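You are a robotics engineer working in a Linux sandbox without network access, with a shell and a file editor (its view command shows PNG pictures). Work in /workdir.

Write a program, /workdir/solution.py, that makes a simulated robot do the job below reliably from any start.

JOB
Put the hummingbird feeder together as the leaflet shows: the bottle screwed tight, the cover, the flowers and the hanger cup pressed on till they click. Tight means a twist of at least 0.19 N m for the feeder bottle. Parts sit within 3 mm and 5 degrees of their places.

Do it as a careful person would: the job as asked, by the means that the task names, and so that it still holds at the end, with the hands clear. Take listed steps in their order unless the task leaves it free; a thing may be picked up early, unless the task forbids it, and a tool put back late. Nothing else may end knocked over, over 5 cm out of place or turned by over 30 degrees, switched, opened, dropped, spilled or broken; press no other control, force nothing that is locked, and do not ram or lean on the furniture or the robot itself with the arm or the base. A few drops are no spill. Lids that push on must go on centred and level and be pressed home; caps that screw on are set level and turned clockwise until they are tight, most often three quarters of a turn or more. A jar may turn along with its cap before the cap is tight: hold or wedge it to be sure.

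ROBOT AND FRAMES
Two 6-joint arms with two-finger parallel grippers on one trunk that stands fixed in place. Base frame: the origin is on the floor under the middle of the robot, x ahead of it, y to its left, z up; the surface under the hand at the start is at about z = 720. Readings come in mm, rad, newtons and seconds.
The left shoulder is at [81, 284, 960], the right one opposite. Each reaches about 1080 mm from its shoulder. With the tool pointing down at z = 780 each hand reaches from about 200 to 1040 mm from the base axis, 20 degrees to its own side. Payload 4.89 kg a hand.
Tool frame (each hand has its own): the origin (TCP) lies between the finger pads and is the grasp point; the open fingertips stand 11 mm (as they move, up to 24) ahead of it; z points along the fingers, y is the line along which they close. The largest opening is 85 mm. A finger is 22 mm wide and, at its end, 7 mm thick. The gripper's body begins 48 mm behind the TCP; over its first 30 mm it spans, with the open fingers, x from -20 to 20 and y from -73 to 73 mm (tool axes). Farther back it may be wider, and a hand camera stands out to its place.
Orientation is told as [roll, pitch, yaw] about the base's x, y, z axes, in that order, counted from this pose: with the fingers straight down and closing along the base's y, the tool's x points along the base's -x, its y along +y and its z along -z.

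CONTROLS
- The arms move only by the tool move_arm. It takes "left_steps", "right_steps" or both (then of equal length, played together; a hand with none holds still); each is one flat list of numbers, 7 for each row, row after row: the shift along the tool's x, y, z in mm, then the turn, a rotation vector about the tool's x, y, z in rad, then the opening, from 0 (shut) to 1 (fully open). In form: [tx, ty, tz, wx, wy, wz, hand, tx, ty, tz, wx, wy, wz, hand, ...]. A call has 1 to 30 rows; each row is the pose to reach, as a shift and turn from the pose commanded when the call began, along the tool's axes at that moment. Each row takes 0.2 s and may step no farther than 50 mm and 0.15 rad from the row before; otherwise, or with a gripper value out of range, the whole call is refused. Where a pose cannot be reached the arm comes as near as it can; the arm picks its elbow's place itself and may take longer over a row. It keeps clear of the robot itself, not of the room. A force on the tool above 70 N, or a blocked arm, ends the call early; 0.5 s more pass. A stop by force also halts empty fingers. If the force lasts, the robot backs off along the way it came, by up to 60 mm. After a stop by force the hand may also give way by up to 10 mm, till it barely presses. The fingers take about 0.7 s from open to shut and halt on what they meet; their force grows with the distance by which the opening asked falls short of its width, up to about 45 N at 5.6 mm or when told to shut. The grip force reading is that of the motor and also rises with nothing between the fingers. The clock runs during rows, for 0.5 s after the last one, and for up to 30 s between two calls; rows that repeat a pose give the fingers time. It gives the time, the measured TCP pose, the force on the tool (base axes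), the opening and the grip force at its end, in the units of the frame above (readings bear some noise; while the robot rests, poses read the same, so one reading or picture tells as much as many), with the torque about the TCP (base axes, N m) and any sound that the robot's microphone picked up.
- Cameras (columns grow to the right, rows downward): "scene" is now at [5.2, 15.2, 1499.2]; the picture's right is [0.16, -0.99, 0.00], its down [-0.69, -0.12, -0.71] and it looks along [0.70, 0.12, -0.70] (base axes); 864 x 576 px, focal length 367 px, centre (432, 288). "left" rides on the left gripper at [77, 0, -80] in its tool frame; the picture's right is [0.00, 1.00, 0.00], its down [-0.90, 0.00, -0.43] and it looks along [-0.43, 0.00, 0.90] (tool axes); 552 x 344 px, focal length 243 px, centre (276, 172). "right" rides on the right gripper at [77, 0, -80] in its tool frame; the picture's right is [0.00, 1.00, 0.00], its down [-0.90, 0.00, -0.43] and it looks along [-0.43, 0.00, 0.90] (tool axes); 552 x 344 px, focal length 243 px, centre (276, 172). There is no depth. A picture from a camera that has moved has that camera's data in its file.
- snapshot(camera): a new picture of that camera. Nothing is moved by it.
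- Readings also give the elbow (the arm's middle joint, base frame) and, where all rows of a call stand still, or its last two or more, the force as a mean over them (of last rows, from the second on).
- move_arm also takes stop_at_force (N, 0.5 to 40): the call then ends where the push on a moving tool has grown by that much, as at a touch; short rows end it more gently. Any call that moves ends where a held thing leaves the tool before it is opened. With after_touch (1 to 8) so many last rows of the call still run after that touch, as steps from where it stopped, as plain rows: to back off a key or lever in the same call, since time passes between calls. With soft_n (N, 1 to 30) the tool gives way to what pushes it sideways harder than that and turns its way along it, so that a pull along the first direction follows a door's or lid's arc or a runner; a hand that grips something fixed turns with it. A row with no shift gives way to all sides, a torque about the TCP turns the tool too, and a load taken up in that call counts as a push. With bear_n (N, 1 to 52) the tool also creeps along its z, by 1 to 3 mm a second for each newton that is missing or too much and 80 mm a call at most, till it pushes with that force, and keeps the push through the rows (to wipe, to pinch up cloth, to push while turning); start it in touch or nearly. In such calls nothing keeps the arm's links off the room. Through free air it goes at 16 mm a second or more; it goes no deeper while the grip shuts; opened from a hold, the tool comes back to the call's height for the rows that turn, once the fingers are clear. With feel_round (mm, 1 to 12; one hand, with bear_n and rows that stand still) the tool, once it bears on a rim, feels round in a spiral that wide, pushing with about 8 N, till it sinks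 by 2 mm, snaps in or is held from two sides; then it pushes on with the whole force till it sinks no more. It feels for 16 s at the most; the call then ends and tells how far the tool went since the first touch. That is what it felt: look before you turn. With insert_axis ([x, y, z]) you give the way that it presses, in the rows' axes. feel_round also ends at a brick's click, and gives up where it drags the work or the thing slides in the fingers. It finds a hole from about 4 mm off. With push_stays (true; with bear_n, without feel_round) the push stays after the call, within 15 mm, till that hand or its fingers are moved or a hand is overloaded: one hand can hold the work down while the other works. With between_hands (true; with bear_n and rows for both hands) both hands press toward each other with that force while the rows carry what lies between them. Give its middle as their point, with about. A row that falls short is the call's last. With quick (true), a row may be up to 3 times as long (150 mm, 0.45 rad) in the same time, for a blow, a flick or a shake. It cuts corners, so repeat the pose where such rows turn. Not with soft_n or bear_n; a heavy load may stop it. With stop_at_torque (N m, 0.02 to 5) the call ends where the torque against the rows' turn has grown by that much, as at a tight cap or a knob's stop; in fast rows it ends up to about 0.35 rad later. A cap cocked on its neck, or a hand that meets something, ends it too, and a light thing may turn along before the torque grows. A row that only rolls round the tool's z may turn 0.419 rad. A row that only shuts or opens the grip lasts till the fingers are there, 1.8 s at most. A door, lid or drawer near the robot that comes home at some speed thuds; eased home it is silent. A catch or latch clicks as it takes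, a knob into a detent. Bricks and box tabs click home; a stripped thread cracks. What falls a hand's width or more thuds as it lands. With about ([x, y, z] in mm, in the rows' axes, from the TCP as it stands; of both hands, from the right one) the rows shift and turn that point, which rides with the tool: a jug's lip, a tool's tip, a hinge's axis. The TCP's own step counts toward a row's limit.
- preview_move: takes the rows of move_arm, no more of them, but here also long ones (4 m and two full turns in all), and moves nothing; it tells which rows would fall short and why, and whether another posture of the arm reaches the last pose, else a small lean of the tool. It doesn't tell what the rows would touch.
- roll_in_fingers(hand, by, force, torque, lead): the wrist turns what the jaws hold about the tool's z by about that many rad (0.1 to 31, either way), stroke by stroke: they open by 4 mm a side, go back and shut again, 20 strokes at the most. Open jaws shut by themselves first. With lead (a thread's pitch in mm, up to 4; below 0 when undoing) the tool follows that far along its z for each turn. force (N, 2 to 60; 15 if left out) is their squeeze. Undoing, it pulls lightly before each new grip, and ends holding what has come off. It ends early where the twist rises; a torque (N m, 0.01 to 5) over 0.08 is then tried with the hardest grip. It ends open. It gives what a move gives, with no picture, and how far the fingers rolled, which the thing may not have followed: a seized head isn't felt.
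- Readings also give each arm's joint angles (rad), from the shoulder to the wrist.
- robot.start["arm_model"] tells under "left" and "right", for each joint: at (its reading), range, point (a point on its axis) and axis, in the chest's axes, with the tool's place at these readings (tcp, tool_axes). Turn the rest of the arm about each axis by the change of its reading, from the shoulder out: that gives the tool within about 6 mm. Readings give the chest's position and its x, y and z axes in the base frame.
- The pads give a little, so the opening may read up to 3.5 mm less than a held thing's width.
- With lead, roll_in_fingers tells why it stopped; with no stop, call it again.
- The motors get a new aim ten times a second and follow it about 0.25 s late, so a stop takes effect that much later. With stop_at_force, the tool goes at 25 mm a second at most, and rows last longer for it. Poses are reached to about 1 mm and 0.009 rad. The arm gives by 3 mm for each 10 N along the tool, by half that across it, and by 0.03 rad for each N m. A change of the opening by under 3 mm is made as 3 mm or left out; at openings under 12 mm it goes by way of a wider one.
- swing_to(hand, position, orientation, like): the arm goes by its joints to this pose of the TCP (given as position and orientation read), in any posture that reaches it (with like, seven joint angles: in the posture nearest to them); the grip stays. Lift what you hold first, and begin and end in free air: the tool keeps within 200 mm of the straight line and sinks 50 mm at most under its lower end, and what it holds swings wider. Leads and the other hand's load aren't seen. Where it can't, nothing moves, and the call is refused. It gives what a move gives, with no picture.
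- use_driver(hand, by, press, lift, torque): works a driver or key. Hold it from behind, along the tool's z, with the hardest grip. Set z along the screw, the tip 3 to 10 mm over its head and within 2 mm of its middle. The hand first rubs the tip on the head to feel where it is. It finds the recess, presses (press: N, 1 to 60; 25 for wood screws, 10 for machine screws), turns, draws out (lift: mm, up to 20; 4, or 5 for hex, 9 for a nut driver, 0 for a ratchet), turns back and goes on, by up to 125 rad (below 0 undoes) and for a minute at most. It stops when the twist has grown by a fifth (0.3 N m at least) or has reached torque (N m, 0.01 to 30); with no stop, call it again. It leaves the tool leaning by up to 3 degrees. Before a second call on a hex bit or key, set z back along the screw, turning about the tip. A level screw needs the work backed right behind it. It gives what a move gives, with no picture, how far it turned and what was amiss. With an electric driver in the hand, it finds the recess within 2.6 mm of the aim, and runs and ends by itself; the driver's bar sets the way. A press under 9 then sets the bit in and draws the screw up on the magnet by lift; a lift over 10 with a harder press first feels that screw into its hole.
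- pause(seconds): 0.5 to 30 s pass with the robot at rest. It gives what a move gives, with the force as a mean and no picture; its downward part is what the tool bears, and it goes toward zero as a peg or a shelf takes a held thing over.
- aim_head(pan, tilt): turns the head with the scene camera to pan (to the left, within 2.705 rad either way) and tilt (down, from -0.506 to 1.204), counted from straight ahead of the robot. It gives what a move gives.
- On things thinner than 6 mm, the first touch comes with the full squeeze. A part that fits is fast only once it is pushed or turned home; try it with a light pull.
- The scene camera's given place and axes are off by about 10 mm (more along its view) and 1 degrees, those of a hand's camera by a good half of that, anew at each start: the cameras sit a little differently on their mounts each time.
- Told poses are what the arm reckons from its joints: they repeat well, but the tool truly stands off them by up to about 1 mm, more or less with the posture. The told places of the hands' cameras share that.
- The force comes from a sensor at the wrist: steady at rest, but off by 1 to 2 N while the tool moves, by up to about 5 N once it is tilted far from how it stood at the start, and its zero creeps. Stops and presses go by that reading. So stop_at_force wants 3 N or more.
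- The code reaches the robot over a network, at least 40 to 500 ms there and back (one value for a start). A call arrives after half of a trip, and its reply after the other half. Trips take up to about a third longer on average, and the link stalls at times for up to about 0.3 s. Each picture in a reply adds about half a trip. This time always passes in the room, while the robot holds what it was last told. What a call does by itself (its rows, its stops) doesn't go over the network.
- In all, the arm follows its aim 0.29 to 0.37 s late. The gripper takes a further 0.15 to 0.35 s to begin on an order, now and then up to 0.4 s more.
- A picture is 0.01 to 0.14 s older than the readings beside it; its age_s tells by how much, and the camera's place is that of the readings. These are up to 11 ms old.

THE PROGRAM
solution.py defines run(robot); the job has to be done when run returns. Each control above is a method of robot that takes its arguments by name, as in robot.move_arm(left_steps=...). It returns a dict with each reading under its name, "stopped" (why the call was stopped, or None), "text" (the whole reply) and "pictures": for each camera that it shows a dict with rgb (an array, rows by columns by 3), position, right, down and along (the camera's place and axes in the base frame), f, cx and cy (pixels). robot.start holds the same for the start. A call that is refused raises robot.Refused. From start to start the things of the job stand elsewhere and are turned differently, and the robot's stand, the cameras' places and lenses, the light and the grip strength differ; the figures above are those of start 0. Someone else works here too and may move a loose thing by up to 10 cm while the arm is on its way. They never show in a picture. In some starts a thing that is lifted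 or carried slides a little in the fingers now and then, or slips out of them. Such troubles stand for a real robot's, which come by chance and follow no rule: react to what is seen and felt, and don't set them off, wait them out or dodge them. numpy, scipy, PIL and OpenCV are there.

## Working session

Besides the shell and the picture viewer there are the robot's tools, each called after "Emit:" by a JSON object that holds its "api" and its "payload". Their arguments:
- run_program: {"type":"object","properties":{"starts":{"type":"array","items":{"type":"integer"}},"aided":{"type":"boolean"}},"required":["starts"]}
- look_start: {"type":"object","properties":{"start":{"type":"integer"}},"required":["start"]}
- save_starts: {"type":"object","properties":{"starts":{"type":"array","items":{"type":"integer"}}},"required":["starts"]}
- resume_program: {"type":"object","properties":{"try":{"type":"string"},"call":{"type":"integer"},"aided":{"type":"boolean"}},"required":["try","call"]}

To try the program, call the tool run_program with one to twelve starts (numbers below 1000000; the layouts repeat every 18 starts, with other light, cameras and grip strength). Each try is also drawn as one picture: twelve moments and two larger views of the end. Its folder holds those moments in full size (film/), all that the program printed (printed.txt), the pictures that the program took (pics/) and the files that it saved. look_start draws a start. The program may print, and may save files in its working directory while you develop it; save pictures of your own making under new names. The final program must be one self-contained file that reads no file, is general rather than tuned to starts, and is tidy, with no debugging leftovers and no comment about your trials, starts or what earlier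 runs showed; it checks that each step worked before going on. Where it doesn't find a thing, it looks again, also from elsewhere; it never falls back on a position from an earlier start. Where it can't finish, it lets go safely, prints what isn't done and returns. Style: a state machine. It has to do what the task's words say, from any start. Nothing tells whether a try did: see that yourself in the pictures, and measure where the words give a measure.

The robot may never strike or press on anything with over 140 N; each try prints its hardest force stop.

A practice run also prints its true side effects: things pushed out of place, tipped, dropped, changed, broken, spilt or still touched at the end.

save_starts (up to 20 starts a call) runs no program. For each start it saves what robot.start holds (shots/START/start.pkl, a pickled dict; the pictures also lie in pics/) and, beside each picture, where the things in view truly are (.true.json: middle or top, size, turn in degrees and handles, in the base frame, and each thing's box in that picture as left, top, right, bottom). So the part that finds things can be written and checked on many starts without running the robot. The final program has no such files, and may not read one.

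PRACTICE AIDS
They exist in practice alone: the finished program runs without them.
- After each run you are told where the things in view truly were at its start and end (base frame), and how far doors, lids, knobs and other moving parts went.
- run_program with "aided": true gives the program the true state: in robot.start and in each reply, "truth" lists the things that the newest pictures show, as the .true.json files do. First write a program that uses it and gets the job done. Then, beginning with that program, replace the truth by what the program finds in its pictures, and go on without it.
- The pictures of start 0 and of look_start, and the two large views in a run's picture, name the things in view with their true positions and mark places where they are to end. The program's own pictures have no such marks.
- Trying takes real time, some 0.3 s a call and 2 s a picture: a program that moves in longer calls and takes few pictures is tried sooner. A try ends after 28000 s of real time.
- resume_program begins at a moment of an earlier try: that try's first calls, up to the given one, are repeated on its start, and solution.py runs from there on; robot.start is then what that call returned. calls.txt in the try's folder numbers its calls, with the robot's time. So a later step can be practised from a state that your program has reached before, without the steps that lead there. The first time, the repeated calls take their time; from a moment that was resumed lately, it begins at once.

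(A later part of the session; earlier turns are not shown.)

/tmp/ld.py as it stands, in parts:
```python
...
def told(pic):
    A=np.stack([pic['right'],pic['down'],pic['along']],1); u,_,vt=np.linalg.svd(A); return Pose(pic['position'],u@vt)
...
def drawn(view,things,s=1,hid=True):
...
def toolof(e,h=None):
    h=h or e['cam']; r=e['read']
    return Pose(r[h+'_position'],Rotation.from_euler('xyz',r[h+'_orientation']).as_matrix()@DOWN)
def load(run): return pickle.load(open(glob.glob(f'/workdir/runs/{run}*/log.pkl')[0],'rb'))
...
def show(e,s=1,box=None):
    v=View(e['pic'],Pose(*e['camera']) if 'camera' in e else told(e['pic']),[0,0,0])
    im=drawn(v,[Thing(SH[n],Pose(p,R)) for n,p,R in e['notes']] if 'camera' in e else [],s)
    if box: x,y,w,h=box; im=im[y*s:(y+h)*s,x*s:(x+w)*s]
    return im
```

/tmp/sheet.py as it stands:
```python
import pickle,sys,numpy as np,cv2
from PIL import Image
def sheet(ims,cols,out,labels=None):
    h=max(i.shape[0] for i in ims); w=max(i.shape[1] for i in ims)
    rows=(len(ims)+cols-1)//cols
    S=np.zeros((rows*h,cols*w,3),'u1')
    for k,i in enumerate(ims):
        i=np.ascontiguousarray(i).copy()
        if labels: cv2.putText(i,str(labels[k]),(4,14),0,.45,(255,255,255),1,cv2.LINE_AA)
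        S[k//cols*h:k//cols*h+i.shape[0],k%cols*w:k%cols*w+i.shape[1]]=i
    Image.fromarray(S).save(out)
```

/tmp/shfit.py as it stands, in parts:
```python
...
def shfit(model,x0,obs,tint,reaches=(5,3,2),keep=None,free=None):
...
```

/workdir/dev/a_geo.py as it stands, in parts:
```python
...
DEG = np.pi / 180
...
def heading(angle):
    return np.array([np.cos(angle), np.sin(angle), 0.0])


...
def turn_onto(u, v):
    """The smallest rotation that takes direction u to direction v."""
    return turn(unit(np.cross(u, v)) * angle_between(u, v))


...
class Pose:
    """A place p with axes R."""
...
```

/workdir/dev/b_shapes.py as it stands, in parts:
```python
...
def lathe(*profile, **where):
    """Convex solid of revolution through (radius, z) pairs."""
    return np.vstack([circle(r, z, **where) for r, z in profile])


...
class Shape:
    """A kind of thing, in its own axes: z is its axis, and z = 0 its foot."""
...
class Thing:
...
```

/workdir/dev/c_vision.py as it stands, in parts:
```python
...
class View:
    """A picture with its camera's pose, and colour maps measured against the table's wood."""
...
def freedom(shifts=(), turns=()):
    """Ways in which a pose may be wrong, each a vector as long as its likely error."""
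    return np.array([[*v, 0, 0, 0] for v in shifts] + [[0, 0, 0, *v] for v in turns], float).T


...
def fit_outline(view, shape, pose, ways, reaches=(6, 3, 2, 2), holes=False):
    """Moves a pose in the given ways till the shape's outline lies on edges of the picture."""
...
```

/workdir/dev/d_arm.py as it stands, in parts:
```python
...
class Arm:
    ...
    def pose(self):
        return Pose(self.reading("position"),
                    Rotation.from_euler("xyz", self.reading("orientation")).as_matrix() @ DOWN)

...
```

```bash
cd /workdir; cut -c1-210 runs/018_start20/trace.txt | grep -v "^[0-9]* t[0-9.]* move_arm [a-z]* n[0-9]* {} .* *$" | head -150
```

```text
   # STATE survey cpu0
3 t9.1 aim_head right n0 {'pan': 0.1, 'tilt': 0.8} p[449.7, -600.0, 1080.1] F[0.5, 0.4, -0.3] Tz0.0 gap85.3  
   # map leaflet [943.9 251.7 720. ] tilt30.0 s0.75 ERR[ -95.1    9.7 -133. ] truetilt0
   # map cover [581.4 232.6 736.5] tilt0.0 s0.89 ERR[-0.6 -0.4  0.5] truetilt0
   # map cup [795.3 434.8 743.6] tilt92.0 s0.87 ERR[-0.7 -0.2 -0.4] truetilt92
   # map bottle [ 832.8 -336.6  747.5] tilt90.0 s0.88 ERR[-0.2  1.4 -0.5] truetilt90
   # map flower [625.8  14.9 732. ] tilt0.0 s0.92 ERR[-1.2  0.9  0. ] truetilt0
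   # map flower [ 910.2 -229.8  732. ] tilt0.0 s0.92 ERR[-1.8  1.2  0. ] truetilt0
   # map flower [ 762.2 -249.2  732. ] tilt0.0 s0.92 ERR[-0.8  0.8  0. ] truetilt0
   # map flower [ 611.7 -236.6  732. ] tilt0.0 s0.91 ERR[-1.3  1.4  0. ] truetilt0
   # map flower block [ 673.7 -163.   729. ] tilt0.0 s0.95 ERR[-1.3  2.   0. ] truetilt0
   # map bottle block [ 808.4 -119.4  732. ] tilt0.0 s0.99 ERR[-1.6  0.6  0. ] truetilt0
   # mount left [ 68.44   5.12 -66.44] [-0.3461 -0.361   1.5502]
   # mount right [ 76.74  -5.6  -79.75] [-0.3446 -0.3596  1.5419]
   # STATE choose cpu22
   # STATE approach cpu22
   # pic 11 det dish [790.8 122.4 733. ] tilt0.0 s0.81 ERR[-0.2  0.4  0. ] truetilt0
   # STATE pick cpu22
35 t108.5 move_arm left n13 {'stop_at_force': 7} p[792.2, 178.5, 757.0] F[-0.7, 0.7, 0.7] Tz-0.01 gap18.9  
   # STATE lay_down cpu22
40 t118.6 move_arm left n9 {'stop_at_force': 5} p[782.6, 151.8, 756.7] F[-0.1, 0.8, 0.6] Tz-0.01 gap4.0 stopped in row 9 (left hand): the force on the tool changed by as much 
   # STATE choose cpu22
   # STATE approach cpu23
   # pic 12 det cover [581.6 233.  736.5] tilt0.0 s0.92 ERR[-0.4  0.   0.5] truetilt0
   # STATE pick cpu23
48 t133.9 move_arm left n12 {'stop_at_force': 7} p[583.4, 233.0, 758.5] F[-0.5, 0.5, 0.4] Tz0.01 gap61.5  
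   # pic 13 held cover [588.7 233.  814.3] tilt0.4 s0.99 ERR[-0.3  0.   0.3] truetilt1 seen0.77 surp0.1 dfoot [0.1 0.2 0.3] dang 0.3
   # STATE mount cpu23
   # pic 14 held cover [735.3 233.5 836.3] tilt0.4 s0.80 ERR[-0.7  0.5 -0.7] truetilt0 seen0.77 surp0.3 dfoot [-0.   0.1  0.1] dang 0.1
   # pic 14 feeder True dish [761.3 101.3 733. ] tilt0.0 s0.00 ERR[0.3 0.3 0. ] truetilt0 yaw-20.0
57 t149.0 move_arm left n8 {'stop_at_force': 5} p[763.6, 100.8, 779.0] F[-0.4, 0.4, 1.9] Tz-0.01 gap40.3 stopped in row 8 (left hand): the force on the tool changed by as much 
58 t151.8 move_arm left n10 {'bear_n': 42} p[764.5, 100.2, 777.6] F[-8.9, 1.6, 41.0] Tz-0.05 gap40.3  ['heard: snap']
59 t154.6 move_arm left n10 {'bear_n': 2} p[763.8, 100.9, 777.9] F[-0.3, 0.2, 1.2] Tz-0.02 gap40.3  
   # PRINT the cover is on: it clicked
   # STATE choose cpu23
   # STATE approach cpu46
   # pic 15 det flower [626.3  13.9 732. ] tilt0.0 s0.91 ERR[-0.7 -0.1  0. ] truetilt0
   # STATE pick cpu47
67 t192.1 move_arm left n13 {'stop_at_force': 7} p[626.3, 14.0, 757.4] F[0.5, -0.5, 0.7] Tz0.01 gap45.6  
   # pic 16 held flower [621.5  16.8 807.6] tilt1.8 s0.68 ERR[ 0.5 -0.2 -1.4] truetilt1 seen1.00 surp2.3 dfoot [-1.4  0.4  2.3] dang 1.7
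   # STATE mount cpu47
   # pic 17 held flower [779.1  63.4 788.1] tilt0.7 s0.72 ERR[ 1.1 -0.6 -1.9] truetilt2 seen1.00 surp0.7 dfoot [-0.2 -0.2  0.2] dang 0.7
   # pic 17 feeder True dish with cover [761.6 100.7 755.8] tilt0.0 s0.00 ERR[-0.4  0.7 -0.2] truetilt0 yaw25.6
   # pic 18 held flower [779.2  63.9 772.7] tilt1.1 s0.66 ERR[ 1.2 -1.1 -2.3] truetilt1 seen1.00 surp0.8 dfoot [-0.2 -0.2  0.2] dang 1.1
   # pic 18 feeder True dish with cover [761.6 100.7 755.8] tilt0.0 s0.00 ERR[-0.4  0.7 -0.2] truetilt0 yaw25.7
77 t210.3 move_arm left n10 {'stop_at_force': 4} p[780.2, 64.8, 781.1] F[-0.2, 0.7, 1.5] Tz0.0 gap29.2 stopped in row 10 (left hand): the force on the tool changed by as muc 
78 t213.1 move_arm left n10 {'bear_n': 20} p[780.2, 65.0, 779.7] F[-5.3, 1.8, 20.2] Tz0.03 gap29.2  ['heard: snap']
79 t215.8 move_arm left n10 {'bear_n': 2} p[780.2, 65.1, 779.7] F[-0.4, 0.0, 0.8] Tz0.0 gap29.2  
   # PRINT the flower is on: it clicked
   # STATE choose cpu48
   # STATE approach cpu59
   # pic 19 det bottle [ 851.9 -346.   747.5] tilt90.0 s0.71 ERR[18.9 -8.  -0.5] truetilt90
   # pic 19 det flower [ 909.  -229.4  732. ] tilt0.0 s0.81 ERR[-3.   1.6  0. ] truetilt0
   # pic 20 det bottle [ 831.4 -336.9  747.5] tilt90.0 s0.86 ERR[-1.6  1.1 -0.5] truetilt90
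   # pic 20 det flower [ 910.2 -229.8  732. ] tilt0.0 s0.86 ERR[-1.8  1.2  0. ] truetilt0
   # STATE pick cpu60
90 t253.4 move_arm right n12 {'stop_at_force': 7} p[909.0, -229.4, 757.5] F[0.0, 0.0, 0.1] Tz0.01 gap46.0  
   # pic 21 held flower [ 906.4 -228.3  808.2] tilt1.8 s0.68 ERR[ 0.4  0.7 -1.8] truetilt0 seen1.00 surp2.1 dfoot [-2.1  0.5  2.4] dang 1.5
   # STATE mount cpu60
   # pic 22 held flower [727.1  84.4 786. ] tilt2.8 s0.70 ERR[ 1.1  1.4 -3. ] truetilt1 seen1.00 surp1.5 dfoot [-1.6  0.5  1. ] dang 2.5
   # pic 22 feeder True dish with cover [756.5 108.3 755.8] tilt0.0 s0.00 ERR[-1.5  0.3 -0.2] truetilt0 yaw29.2
   # pic 23 held flower [720.8  87.9 773.7] tilt0.6 s0.77 ERR[ 0.8  0.9 -2.3] truetilt4 seen1.00 surp0.6 dfoot [ 0.5 -0.3 -0.6] dang 0.7
   # pic 23 feeder True dish with cover [756.3 108.2 755.8] tilt0.0 s0.00 ERR[-1.7  0.2 -0.2] truetilt0 yaw29.2
100 t269.2 move_arm right n10 {'stop_at_force': 4} p[718.2, 87.9, 788.5] F[0.1, 0.0, 0.8] Tz0.01 gap28.3 stopped in row 7 (right hand): the force on the tool changed by as muc 
101 t270.7 move_arm right n7 {'stop_at_force': 6} p[718.3, 87.8, 788.5] F[0.1, -0.1, 1.0] Tz0.02 gap28.3 stopped in row 4 (right hand): the force on the tool changed by as muc 
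   # pic 24 held flower [720.5  88.3 787.9] tilt0.7 s0.69 ERR[ 1.5  1.3 -3.1] truetilt3 seen1.00 surp0.5 dfoot [-0.4  0.2  0.5] dang 0.6
   # pic 24 feeder True dish with cover [756.7 108.6 755.8] tilt0.0 s0.00 ERR[-1.3  0.6 -0.2] truetilt0 yaw29.1
   # pic 25 held flower [721.   88.8 773.2] tilt0.7 s0.75 ERR[ 1.   0.8 -2.8] truetilt4 seen1.00 surp0.7 dfoot [ 0.4 -0.2 -0.5] dang 0.6
   # pic 25 feeder True dish with cover [756.7 108.5 755.8] tilt0.0 s0.00 ERR[-1.3  0.5 -0.2] truetilt0 yaw29.2
108 t281.1 move_arm right n10 {'stop_at_force': 4} p[718.2, 87.9, 788.4] F[0.1, -0.1, 0.8] Tz0.02 gap28.3 stopped in row 7 (right hand): the force on the tool changed by as muc 
109 t282.4 move_arm right n6 {'stop_at_force': 6} p[718.3, 88.3, 788.4] F[0.0, 0.2, 0.9] Tz0.01 gap28.3 stopped in row 3 (right hand): the force on the tool changed by as muc 
   # pic 26 held flower [720.   88.2 787.2] tilt0.4 s0.68 ERR[ 1.   1.2 -2.8] truetilt4 seen1.00 surp0.6 dfoot [-0.4  0.1  0.5] dang 0.4
   # pic 26 feeder True dish with cover [756.8 108.5 755.8] tilt0.0 s0.00 ERR[-1.2  0.5 -0.2] truetilt0 yaw29.0
   # pic 27 held flower [719.9  89.2 773.8] tilt0.2 s0.72 ERR[-0.1 -0.8 -2.2] truetilt4 seen1.00 surp0.8 dfoot [ 0.4 -0.2 -0.6] dang 0.2
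   # pic 27 feeder True dish with cover [756.7 109.1 755.8] tilt0.0 s0.00 ERR[-1.3  1.1 -0.2] truetilt0 yaw29.0
116 t294.5 move_arm right n10 {'stop_at_force': 4} p[719.0, 91.5, 790.3] F[0.9, 0.2, 0.7] Tz0.0 gap28.3 stopped in row 6 (right hand): the force on the tool changed by as muc 
117 t295.9 move_arm right n7 {'stop_at_force': 6} p[719.4, 91.8, 790.4] F[0.1, 0.2, 0.4] Tz0.02 gap28.3 stopped in row 3 (right hand): the force on the tool changed by as muc 
   # pic 28 held flower [721.5  87.8 787. ] tilt1.0 s0.76 ERR[ 0.5 -1.2 -3. ] truetilt4 seen1.00 surp1.1 dfoot [-0.2 -0.1  0.8] dang 1.0
   # pic 28 feeder True dish with cover [757.8 109.9 755.8] tilt0.0 s0.00 ERR[-1.2  0.9 -0.2] truetilt0 yaw29.0
   # pic 29 held flower [721.3  89.3 773.5] tilt0.6 s0.73 ERR[-0.7 -0.7 -2.5] truetilt3 seen1.00 surp1.0 dfoot [ 0.5 -0.  -1. ] dang 0.5
   # pic 29 feeder True dish with cover [757.5 110.  755.8] tilt0.0 s0.00 ERR[-1.5  1.  -0.2] truetilt0 yaw29.1
124 t305.7 move_arm right n10 {'stop_at_force': 4} p[721.8, 91.4, 794.6] F[0.4, 0.0, -0.2] Tz0.01 gap28.3 stopped in row 4 (right hand): the force on the tool changed by as muc 
125 t307.6 move_arm right n10 {'stop_at_force': 6} p[722.2, 91.3, 790.4] F[0.2, 0.0, 0.6] Tz0.0 gap28.3 stopped in row 6 (right hand): the force on the tool changed by as muc 
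   # pic 30 held flower [721.2  89.4 787.1] tilt0.6 s0.73 ERR[ 0.2 -0.6 -2.9] truetilt3 seen1.00 surp0.9 dfoot [-0.3 -0.1  0.8] dang 0.6
   # pic 30 feeder True dish with cover [758.4 110.1 755.8] tilt0.0 s0.00 ERR[-1.6  1.1 -0.2] truetilt0 yaw29.0
   # pic 31 held flower [721.4  89.7 773.9] tilt0.5 s0.71 ERR[-0.6 -1.3 -2.1] truetilt3 seen1.00 surp0.8 dfoot [ 0.1 -0.  -0.7] dang 0.6
   # pic 31 feeder True dish with cover [758.6 110.  755.8] tilt0.0 s0.00 ERR[-1.4  1.  -0.2] truetilt0 yaw29.0
132 t317.8 move_arm right n10 {'stop_at_force': 4} p[721.7, 91.9, 790.4] F[-0.3, -0.2, 1.1] Tz0.02 gap28.3 stopped in row 6 (right hand): the force on the tool changed by as muc 
133 t319.3 move_arm right n8 {'stop_at_force': 6} p[721.5, 91.9, 790.3] F[0.1, -0.3, 1.1] Tz0.03 gap28.3 stopped in row 4 (right hand): the force on the tool changed by as muc 
   # pic 32 held flower [724.6  89.7 787.4] tilt0.5 s0.73 ERR[ 0.6 -1.3 -3.6] truetilt4 seen1.00 surp0.8 dfoot [-0.2  0.   0.7] dang 0.5
   # pic 32 feeder True dish with cover [758.5 109.9 755.8] tilt0.0 s0.00 ERR[-1.5  0.9 -0.2] truetilt0 yaw29.0
   # pic 33 held flower [723.6  90.7 773.2] tilt0.4 s0.74 ERR[ 0.6 -1.3 -2.8] truetilt3 seen1.00 surp0.6 dfoot [-0.3 -0.  -0.1] dang 0.6
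   # pic 33 feeder True dish with cover [758.6 110.1 755.8] tilt0.0 s0.00 ERR[-1.4  1.1 -0.2] truetilt0 yaw28.9
140 t329.0 move_arm right n10 {'stop_at_force': 4} p[722.6, 93.4, 794.8] F[-0.7, -0.2, 0.4] Tz0.02 gap27.9 stopped in row 3 (right hand): the force on the tool changed by as muc 
141 t330.9 move_arm right n10 {'stop_at_force': 6} p[721.7, 93.2, 790.3] F[0.1, 0.1, 0.9] Tz0.01 gap27.9 stopped in row 6 (right hand): the force on the tool changed by as muc 
   # PRINT mount: the flower did not go in
   # STATE recover cpu65
   # STATE lay_down cpu65
144 t339.3 move_arm right n9 {'stop_at_force': 5} p[536.8, -21.4, 759.8] F[0.5, -0.1, 0.0] Tz0.02 gap27.9  
   # STATE choose cpu65
   # STATE approach cpu68
   # pic 34 det flower [537.7 -21.1 732. ] tilt0.0 s0.91 ERR[-1.3  0.9  0. ] truetilt0
   # STATE pick cpu68
152 t356.3 move_arm right n13 {'stop_at_force': 7} p[536.6, -21.6, 757.1] F[0.0, 0.2, -0.2] Tz0.0 gap45.6  
   # pic 35 held flower [532.1 -21.4 808.6] tilt1.7 s0.69 ERR[ 0.1  0.6 -2.4] truetilt1 seen1.00 surp1.9 dfoot [-0.9  0.1  2.1] dang 1.4
   # STATE mount cpu69
   # pic 36 held flower [723.6  91.5 788.1] tilt2.5 s0.76 ERR[ 0.6  1.5 -2.9] truetilt1 seen1.00 surp1.2 dfoot [-1.1  0.1  0.2] dang 2.4
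   # pic 36 feeder True dish with cover [759.1 110.2 755.8] tilt0.0 s0.00 ERR[-1.9  1.2 -0.2] truetilt0 yaw29.2
   # pic 37 held flower [723.   89.8 772.8] tilt1.1 s0.72 ERR[ 1.   0.8 -2.2] truetilt4 seen1.00 surp0.8 dfoot [-0.2 -0.2  0.2] dang 0.7
   # pic 37 feeder True dish with cover [759.2 109.9 755.8] tilt0.0 s0.00 ERR[-1.8  0.9 -0.2] truetilt0 yaw29.2
162 t371.4 move_arm right n11 {'stop_at_force': 4} p[721.9, 88.8, 788.5] F[0.1, 0.1, 0.5] Tz0.0 gap28.3 stopped in row 6 (right hand): the force on the tool changed by as muc 
163 t372.8 move_arm right n7 {'stop_at_force': 6} p[722.8, 89.1, 788.1] F[0.1, 0.1, 0.6] Tz0.0 gap28.3 stopped in row 4 (right hand): the force on the tool changed by as muc 
   # pic 38 held flower [723.5  89.8 788.1] tilt0.9 s0.74 ERR[ 0.5  1.8 -1.9] truetilt4 seen1.00 surp0.5 dfoot [-0.   0.2  0.1] dang 0.8
   # pic 38 feeder True dish with cover [759.9 110.5 755.8] tilt0.0 s0.00 ERR[-2.1  0.5 -0.2] truetilt0 yaw29.3
   # pic 39 held flower [724.2  90.8 773.1] tilt0.3 s0.77 ERR[ 0.2  0.8 -1.9] truetilt4 seen1.00 surp0.3 dfoot [ 0.3 -0.2 -0.3] dang 0.4
   # pic 39 feeder True dish with cover [760.1 110.5 755.8] tilt0.0 s0.00 ERR[-1.9  0.5 -0.2] truetilt0 yaw29.2
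170 t383.2 move_arm right n10 {'stop_at_force': 4} p[723.3, 89.4, 788.3] F[-0.2, 0.0, 0.8] Tz0.03 gap28.3 stopped in row 7 (right hand): the force on the tool changed by as muc 
171 t384.7 move_arm right n7 {'stop_at_force': 6} p[723.3, 89.4, 788.3] F[0.0, 0.2, 1.0] Tz0.02 gap28.3 stopped in row 4 (right hand): the force on the tool changed by as muc 
   # pic 40 held flower [724.2  90.1 786.7] tilt0.5 s0.75 ERR[ 0.2  1.1 -2.3] truetilt4 seen1.00 surp0.3 dfoot [-0.2  0.2  0.3] dang 0.3
   # pic 40 feeder True dish with cover [760.  110.6 755.8] tilt0.0 s0.00 ERR[-2.   0.6 -0.2] truetilt0 yaw29.1
   # pic 41 held flower [722.5  90.6 773.8] tilt0.6 s0.76 ERR[ 0.5  1.6 -2.2] truetilt4 seen1.00 surp0.5 dfoot [ 0.4 -0.2 -0.5] dang 0.6
   # pic 41 feeder True dish with cover [760.2 110.5 755.8] tilt0.0 s0.00 ERR[-1.8  0.5 -0.2] truetilt0 yaw29.2
178 t394.9 move_arm right n10 {'stop_at_force': 4} p[722.6, 89.0, 788.3] F[0.0, 0.1, 0.9] Tz0.01 gap28.3 stopped in row 6 (right hand): the force on the tool changed by as muc 
179 t396.3 move_arm right n7 {'stop_at_force': 6} p[722.6, 89.0, 788.3] F[0.3, 0.1, 0.7] Tz0.01 gap28.3 stopped in row 4 (right hand): the force on the tool changed by as muc 
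   # pic 42 held flower [725.2  91.1 787.7] tilt0.3 s0.74 ERR[ 0.2  1.1 -2.3] truetilt4 seen1.00 surp0.1 dfoot [-0.  -0.   0.1] dang 0.1
   # pic 42 feeder True dish with cover [760.  110.7 755.8] tilt0.0 s0.00 ERR[-2.   0.7 -0.2] truetilt0 yaw29.1
   # pic 43 held flower [725.   90.7 773.5] tilt0.2 s0.76 ERR[-0.   0.7 -1.5] truetilt3 seen1.00 surp0.4 dfoot [ 0.5 -0.1 -0.4] dang 0.5
   # pic 43 feeder True dish with cover [760.1 110.4 755.8] tilt0.0 s0.00 ERR[-1.9  0.4 -0.2] truetilt0 yaw29.1
186 t407.4 move_arm right n10 {'stop_at_force': 4} p[724.2, 90.3, 780.8] F[-0.3, -0.1, 1.7] Tz0.01 gap28.3 stopped in row 10 (right hand): the force on the tool changed by as mu 
187 t410.2 move_arm right n10 {'bear_n': 20} p[724.9, 90.8, 779.5] F[-2.6, -3.1, 18.4] Tz0.03 gap28.3  ['heard: snap']
188 t413.0 move_arm right n10 {'bear_n': 2} p[724.8, 90.0, 779.5] F[-0.4, -0.5, 2.8] Tz0.03 gap28.3  
   # PRINT the flower is on: it clicked
   # STATE choose cpu72
   # STATE approach cpu73
   # pic 44 det flower [ 611.7 -237.5  732. ] tilt0.0 s0.90 ERR[-1.3  0.5  0. ] truetilt0
   # STATE pick cpu74
196 t430.1 move_arm right n12 {'stop_at_force': 7} p[610.8, -236.9, 757.2] F[-0.1, 0.1, 0.0] Tz0.02 gap46.0  
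   # pic 45 held flower [ 607.9 -237.5  807.7] tilt2.2 s0.70 ERR[ 0.9  0.5 -3.3] truetilt0 seen1.00 surp2.8 dfoot [-2.8 -0.1  3.3] dang 2.4
   # STATE mount cpu74
   # pic 46 held flower [794.4 130.7 788.3] tilt0.7 s0.74 ERR[ 0.4  0.7 -2.7] truetilt2 seen1.00 surp0.9 dfoot [ 0.4 -0.  -0.5] dang 0.6
   # pic 46 feeder True dish with cover [760.4 110.1 755.8] tilt0.0 s0.00 ERR[-1.6  0.1 -0.2] truetilt0 yaw29.1
   # pic 47 held flower [796.2 129.5 772.6] tilt0.3 s0.71 ERR[ 0.2 -1.5 -2.4] truetilt3 seen1.00 surp0.4 dfoot [-0.4 -0.3  0.1] dang 0.4
   # pic 47 feeder True dish with cover [760.5 110.7 755.8] tilt0.0 s0.00 ERR[-1.5  0.7 -0.2] truetilt0 yaw28.7
206 t448.4 move_arm right n10 {'stop_at_force': 4} p[795.3, 132.3, 794.4] F[0.2, 0.0, 0.3] Tz0.01 gap28.3 stopped in row 3 (right hand): the force on the tool changed by as muc 
207 t450.4 move_arm right n10 {'stop_at_force': 6} p[796.2, 132.2, 790.6] F[-0.3, 0.1, 0.6] Tz0.01 gap28.3 stopped in row 7 (right hand): the force on the tool changed by as muc 
   # pic 48 held flower [796.  129.8 787.8] tilt0.3 s0.73 ERR[-0.  -1.2 -3.2] truetilt3 seen1.00 surp0.6 dfoot [0.  0.  0.2] dang 0.2
   # pic 48 feeder True dish with cover [760.2 110.5 755.8] tilt0.0 s0.00 ERR[-1.8  1.5 -0.2] truetilt0 yaw28.7
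   # PRINT mount: no clear way for the right arm
   # STATE recover cpu75
   # STATE lay_down cpu75
```

View /workdir/runs/018_start20/film.png

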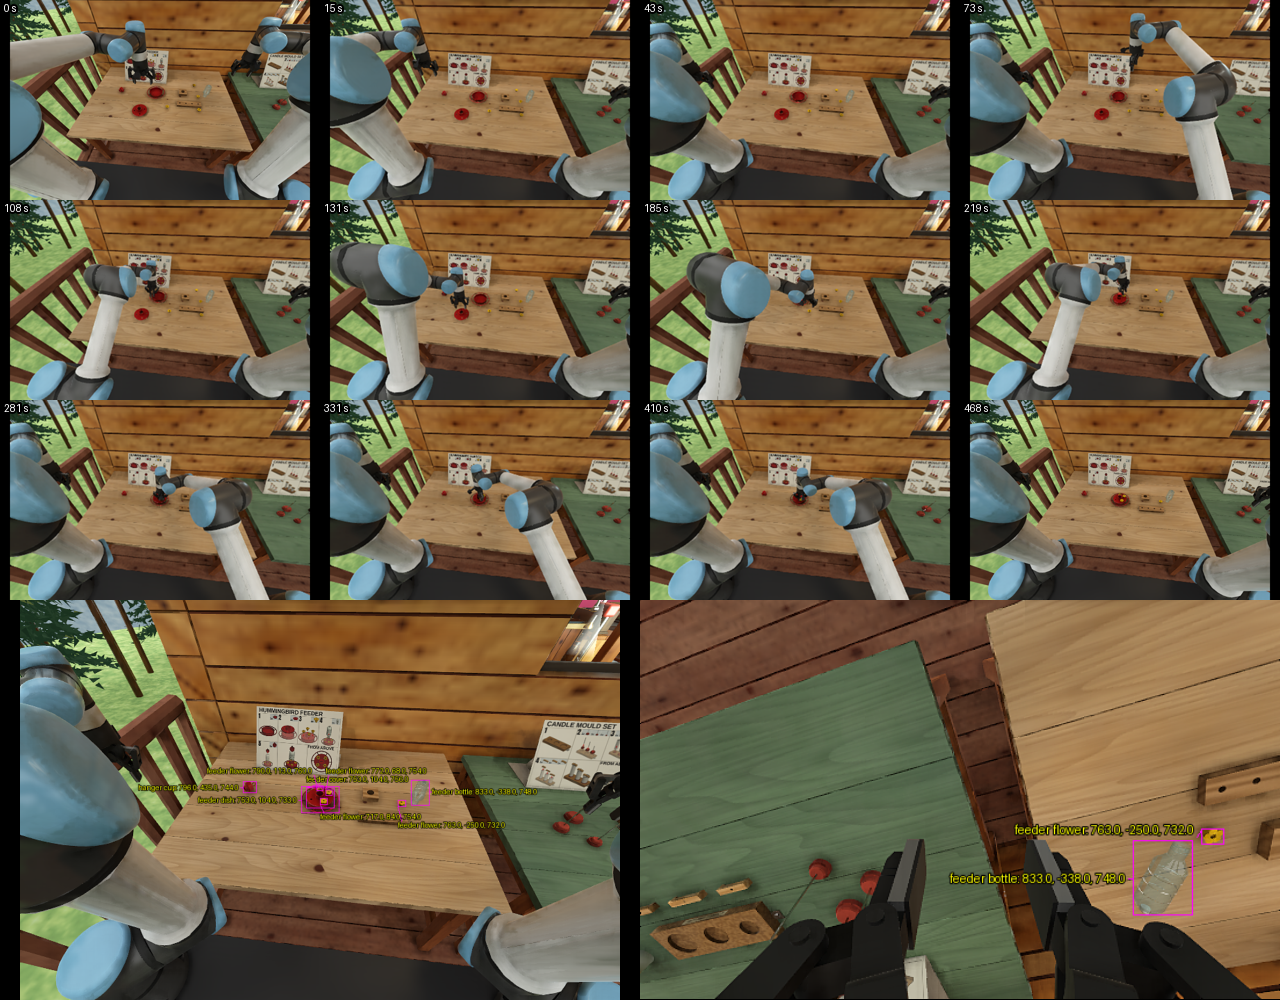

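```bash
cd /workdir; sed -n '/^79 /,/^84 /p' runs/018_start20/trace.txt | cut -c1-200; cat > /tmp/v.py <<'E'
exec(open('/tmp/ld.py').read())
L=load(sys.argv[1]); ks=eval(sys.argv[2]); s=int(sys.argv[3]); box=eval(sys.argv[4]) if len(sys.argv)>4 else None
sheet([show(L[k],s,box) for k in ks],int(sys.argv[5]) if len(sys.argv)>5 else 2,'/tmp/o.png',ks)
E
python3 /tmp/v.py 018 "[16,18,22,23]" 4 "(190,130,170,150)"
```

```text
79 t215.8 move_arm left n10 {'bear_n': 2} p[780.2, 65.1, 779.7] F[-0.4, 0.0, 0.8] Tz0.0 gap29.2  
   # PRINT the flower is on: it clicked
80 t217.2 move_arm left n1 {} p[780.1, 65.1, 779.6] F[-0.3, 0.4, 0.5] Tz-0.02 gap40.3  
81 t218.6 move_arm left n3 {} p[782.3, 69.1, 809.1] F[-0.2, 0.3, -0.2] Tz-0.01 gap40.3  
82 t220.2 move_arm left n4 {} p[782.4, 69.3, 853.8] F[-0.1, 0.2, 0.1] Tz-0.02 gap40.3  
   # STATE choose cpu48
83 t237.2 move_arm left n26 {} p[450.1, 599.9, 1080.3] F[0.1, -0.4, 0.4] Tz-0.04 gap40.3  
   # STATE approach cpu59
84 t243.1 move_arm right n22 {} p[883.3, -222.9, 835.6] F[0.5, 0.4, -0.8] Tz-0.04 gap62.4  
```

View /tmp/o.png

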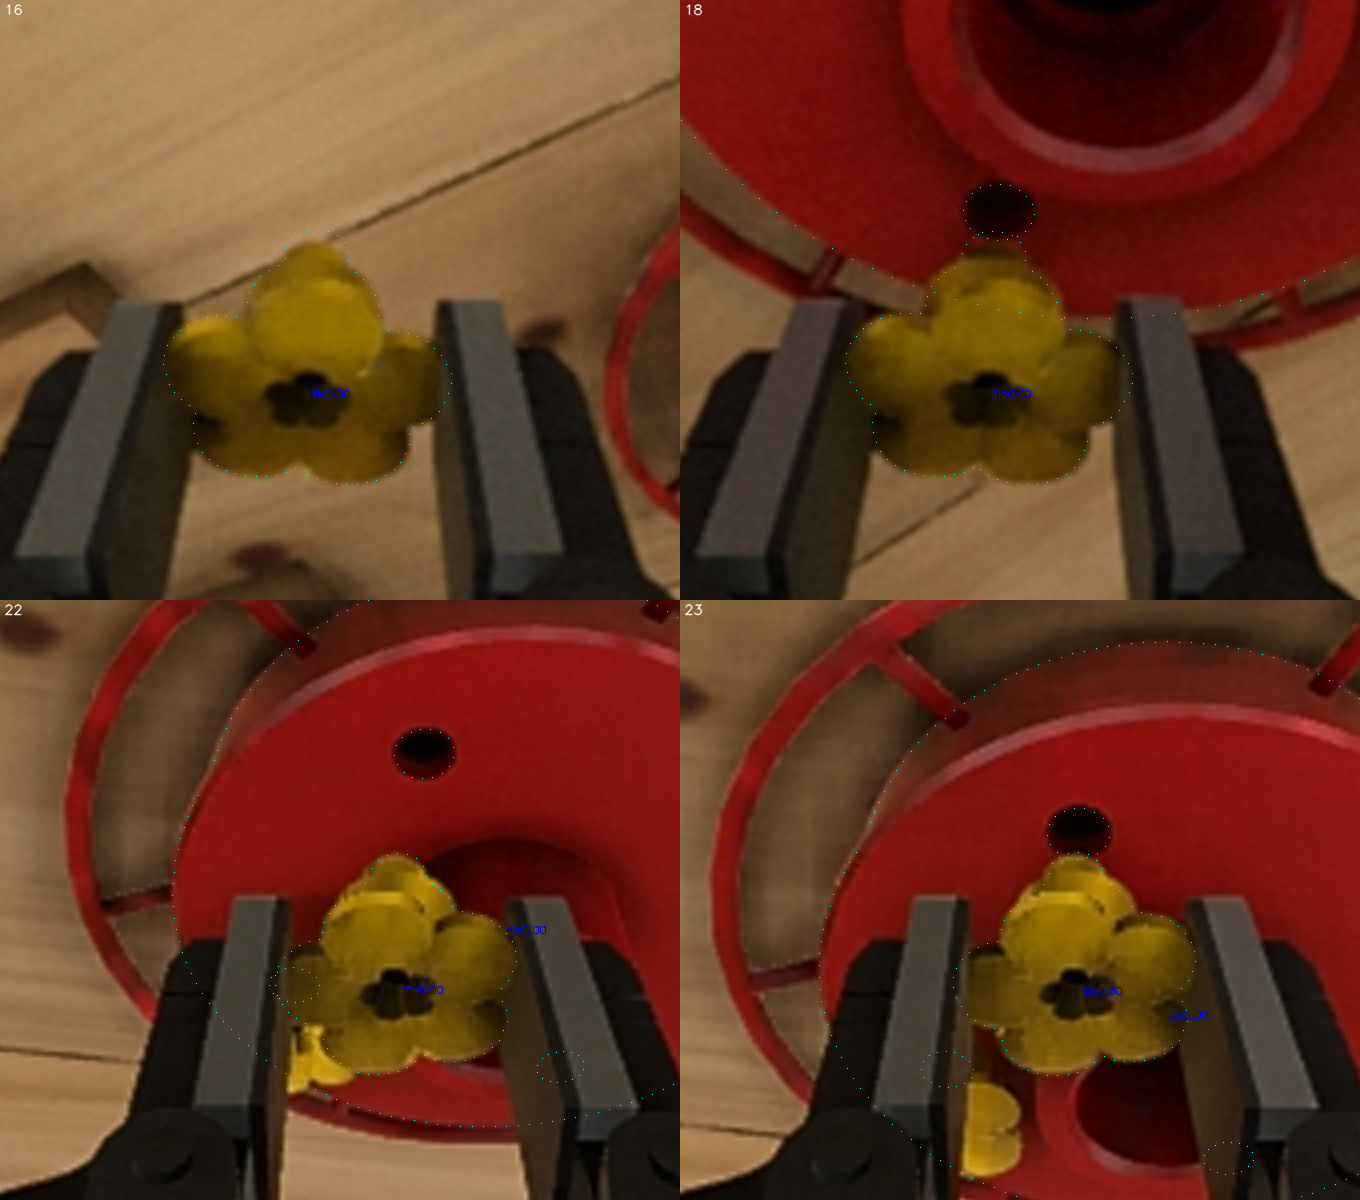

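```bash
cd /workdir; cat > /tmp/t12.py <<'E'
exec(open('/tmp/shfit.py').read())
L=load('018')
for k in (46,47,48): print(L[k]['read']['right_joint angles'],L[k]['read']['right_orientation'])
o=[]
for k in (16,21,35,45):
    e=L[k]; tool=toolof(e); v=View(e['pic'],Pose(*e['camera']),View(L[1]['pic'],told(L[1]['pic'])).wood if e['cam']=='left' else View(L[7]['pic'],told(L[7]['pic'])).wood)
    ex=Pose(*e['expected'][1:]); fit=Pose(*e['notes'][-1][1:])
    p=Pose(ex.p,turn_onto(fit.z,ex.z)@fit.R); o.append([v,p,tool])
def mod(x):
    r,R,rb,zb,rs,rt,zt=x
    return [lathe((r-.6,21.3),(r,22.6),(r-.6,24),x=a,y=b,count=20) for a,b,_ in (R*heading(a) for a in np.arange(5)*72*DEG)]+[lathe((rb,zb),(rb,22),count=20),lathe((rt,0),(rs,zt),(rs,10),count=16)]
x=[7,8.7,7.9,10,4,3,2]
for it in range(3):
    S=Shape('f','yellow',mod(x),22.6,15)
    for k in o:
        f=fit_outline(k[0],S,k[1],freedom([2*k[2].x,k[2].y],[.2*Z]),(4,2,2)); print(f.support.round(2),((f.pose.p-k[1].p)@k[2].R).round(2),end=' '); k[1]=f.pose
    print()
    x=shfit(mod,x,[k[:2] for k in o],'yellow',(2,2))
ims=[]
for v,p,_ in o:
    ims.append(drawn(v,[Thing(S,p)],6)[6*175:6*260,6*220:6*325])
    ims.append(np.dstack([cv2.resize(np.clip(v.maps['yellow']*150+100,0,255).astype('u1'),None,fx=6,fy=6,interpolation=cv2.INTER_CUBIC)[6*175:6*260,6*220:6*325]]*3))
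sheet(ims[:4],2,'/tmp/o.png')
E
python3 /tmp/t12.py
```

```text
[0.504, 1.176, 0.0, 0.602, 1.911, 1.597, 0.215] [0.003, -0.136, 0.288]
[0.529, 1.4, 0.0, 0.15, 1.56, 1.693, 1.513] [0.003, -0.122, -0.985]
[0.529, 1.433, 0.0, 0.042, 1.484, 1.693, 1.524] [0.002, -0.122, -0.995]
0.64 [0.68 0.03 0.  ] 0.71 [ 0.17 -0.04  0.  ] 0.74 [ 1.   -0.02  0.  ] 0.72 [ 0.5  -0.04 -0.  ] 
[ 6.99  8.45  7.75 10.05  4.44 -1.66  3.83] n 299 med 0.33
[ 6.92  8.55  7.71 10.01  3.66 -1.54  2.47] n 292 med 0.35
0.77 [ 0.02  0.   -0.  ] 0.79 [0.07 0.02 0.  ] 0.82 [ 0.03 -0.   -0.  ] 0.77 [ 0.1  -0.01  0.  ] 
[ 6.83  8.67  7.68 10.01  3.88 -1.58  2.89] n 290 med 0.32
[ 6.77  8.74  7.71 10.07  3.72 -1.5   2.55] n 293 med 0.33
0.79 [0.02 0.01 0.  ] 0.79 [-0.01  0.05 -0.  ] 0.83 [ 0.01 -0.01  0.  ] 0.78 [-0.    0.03 -0.  ] 
[ 6.83  8.66  7.67 10.    3.9  -1.58  2.93] n 299 med 0.31
[ 6.76  8.74  7.68 10.03  3.74 -1.55  2.62] n 293 med 0.31
```

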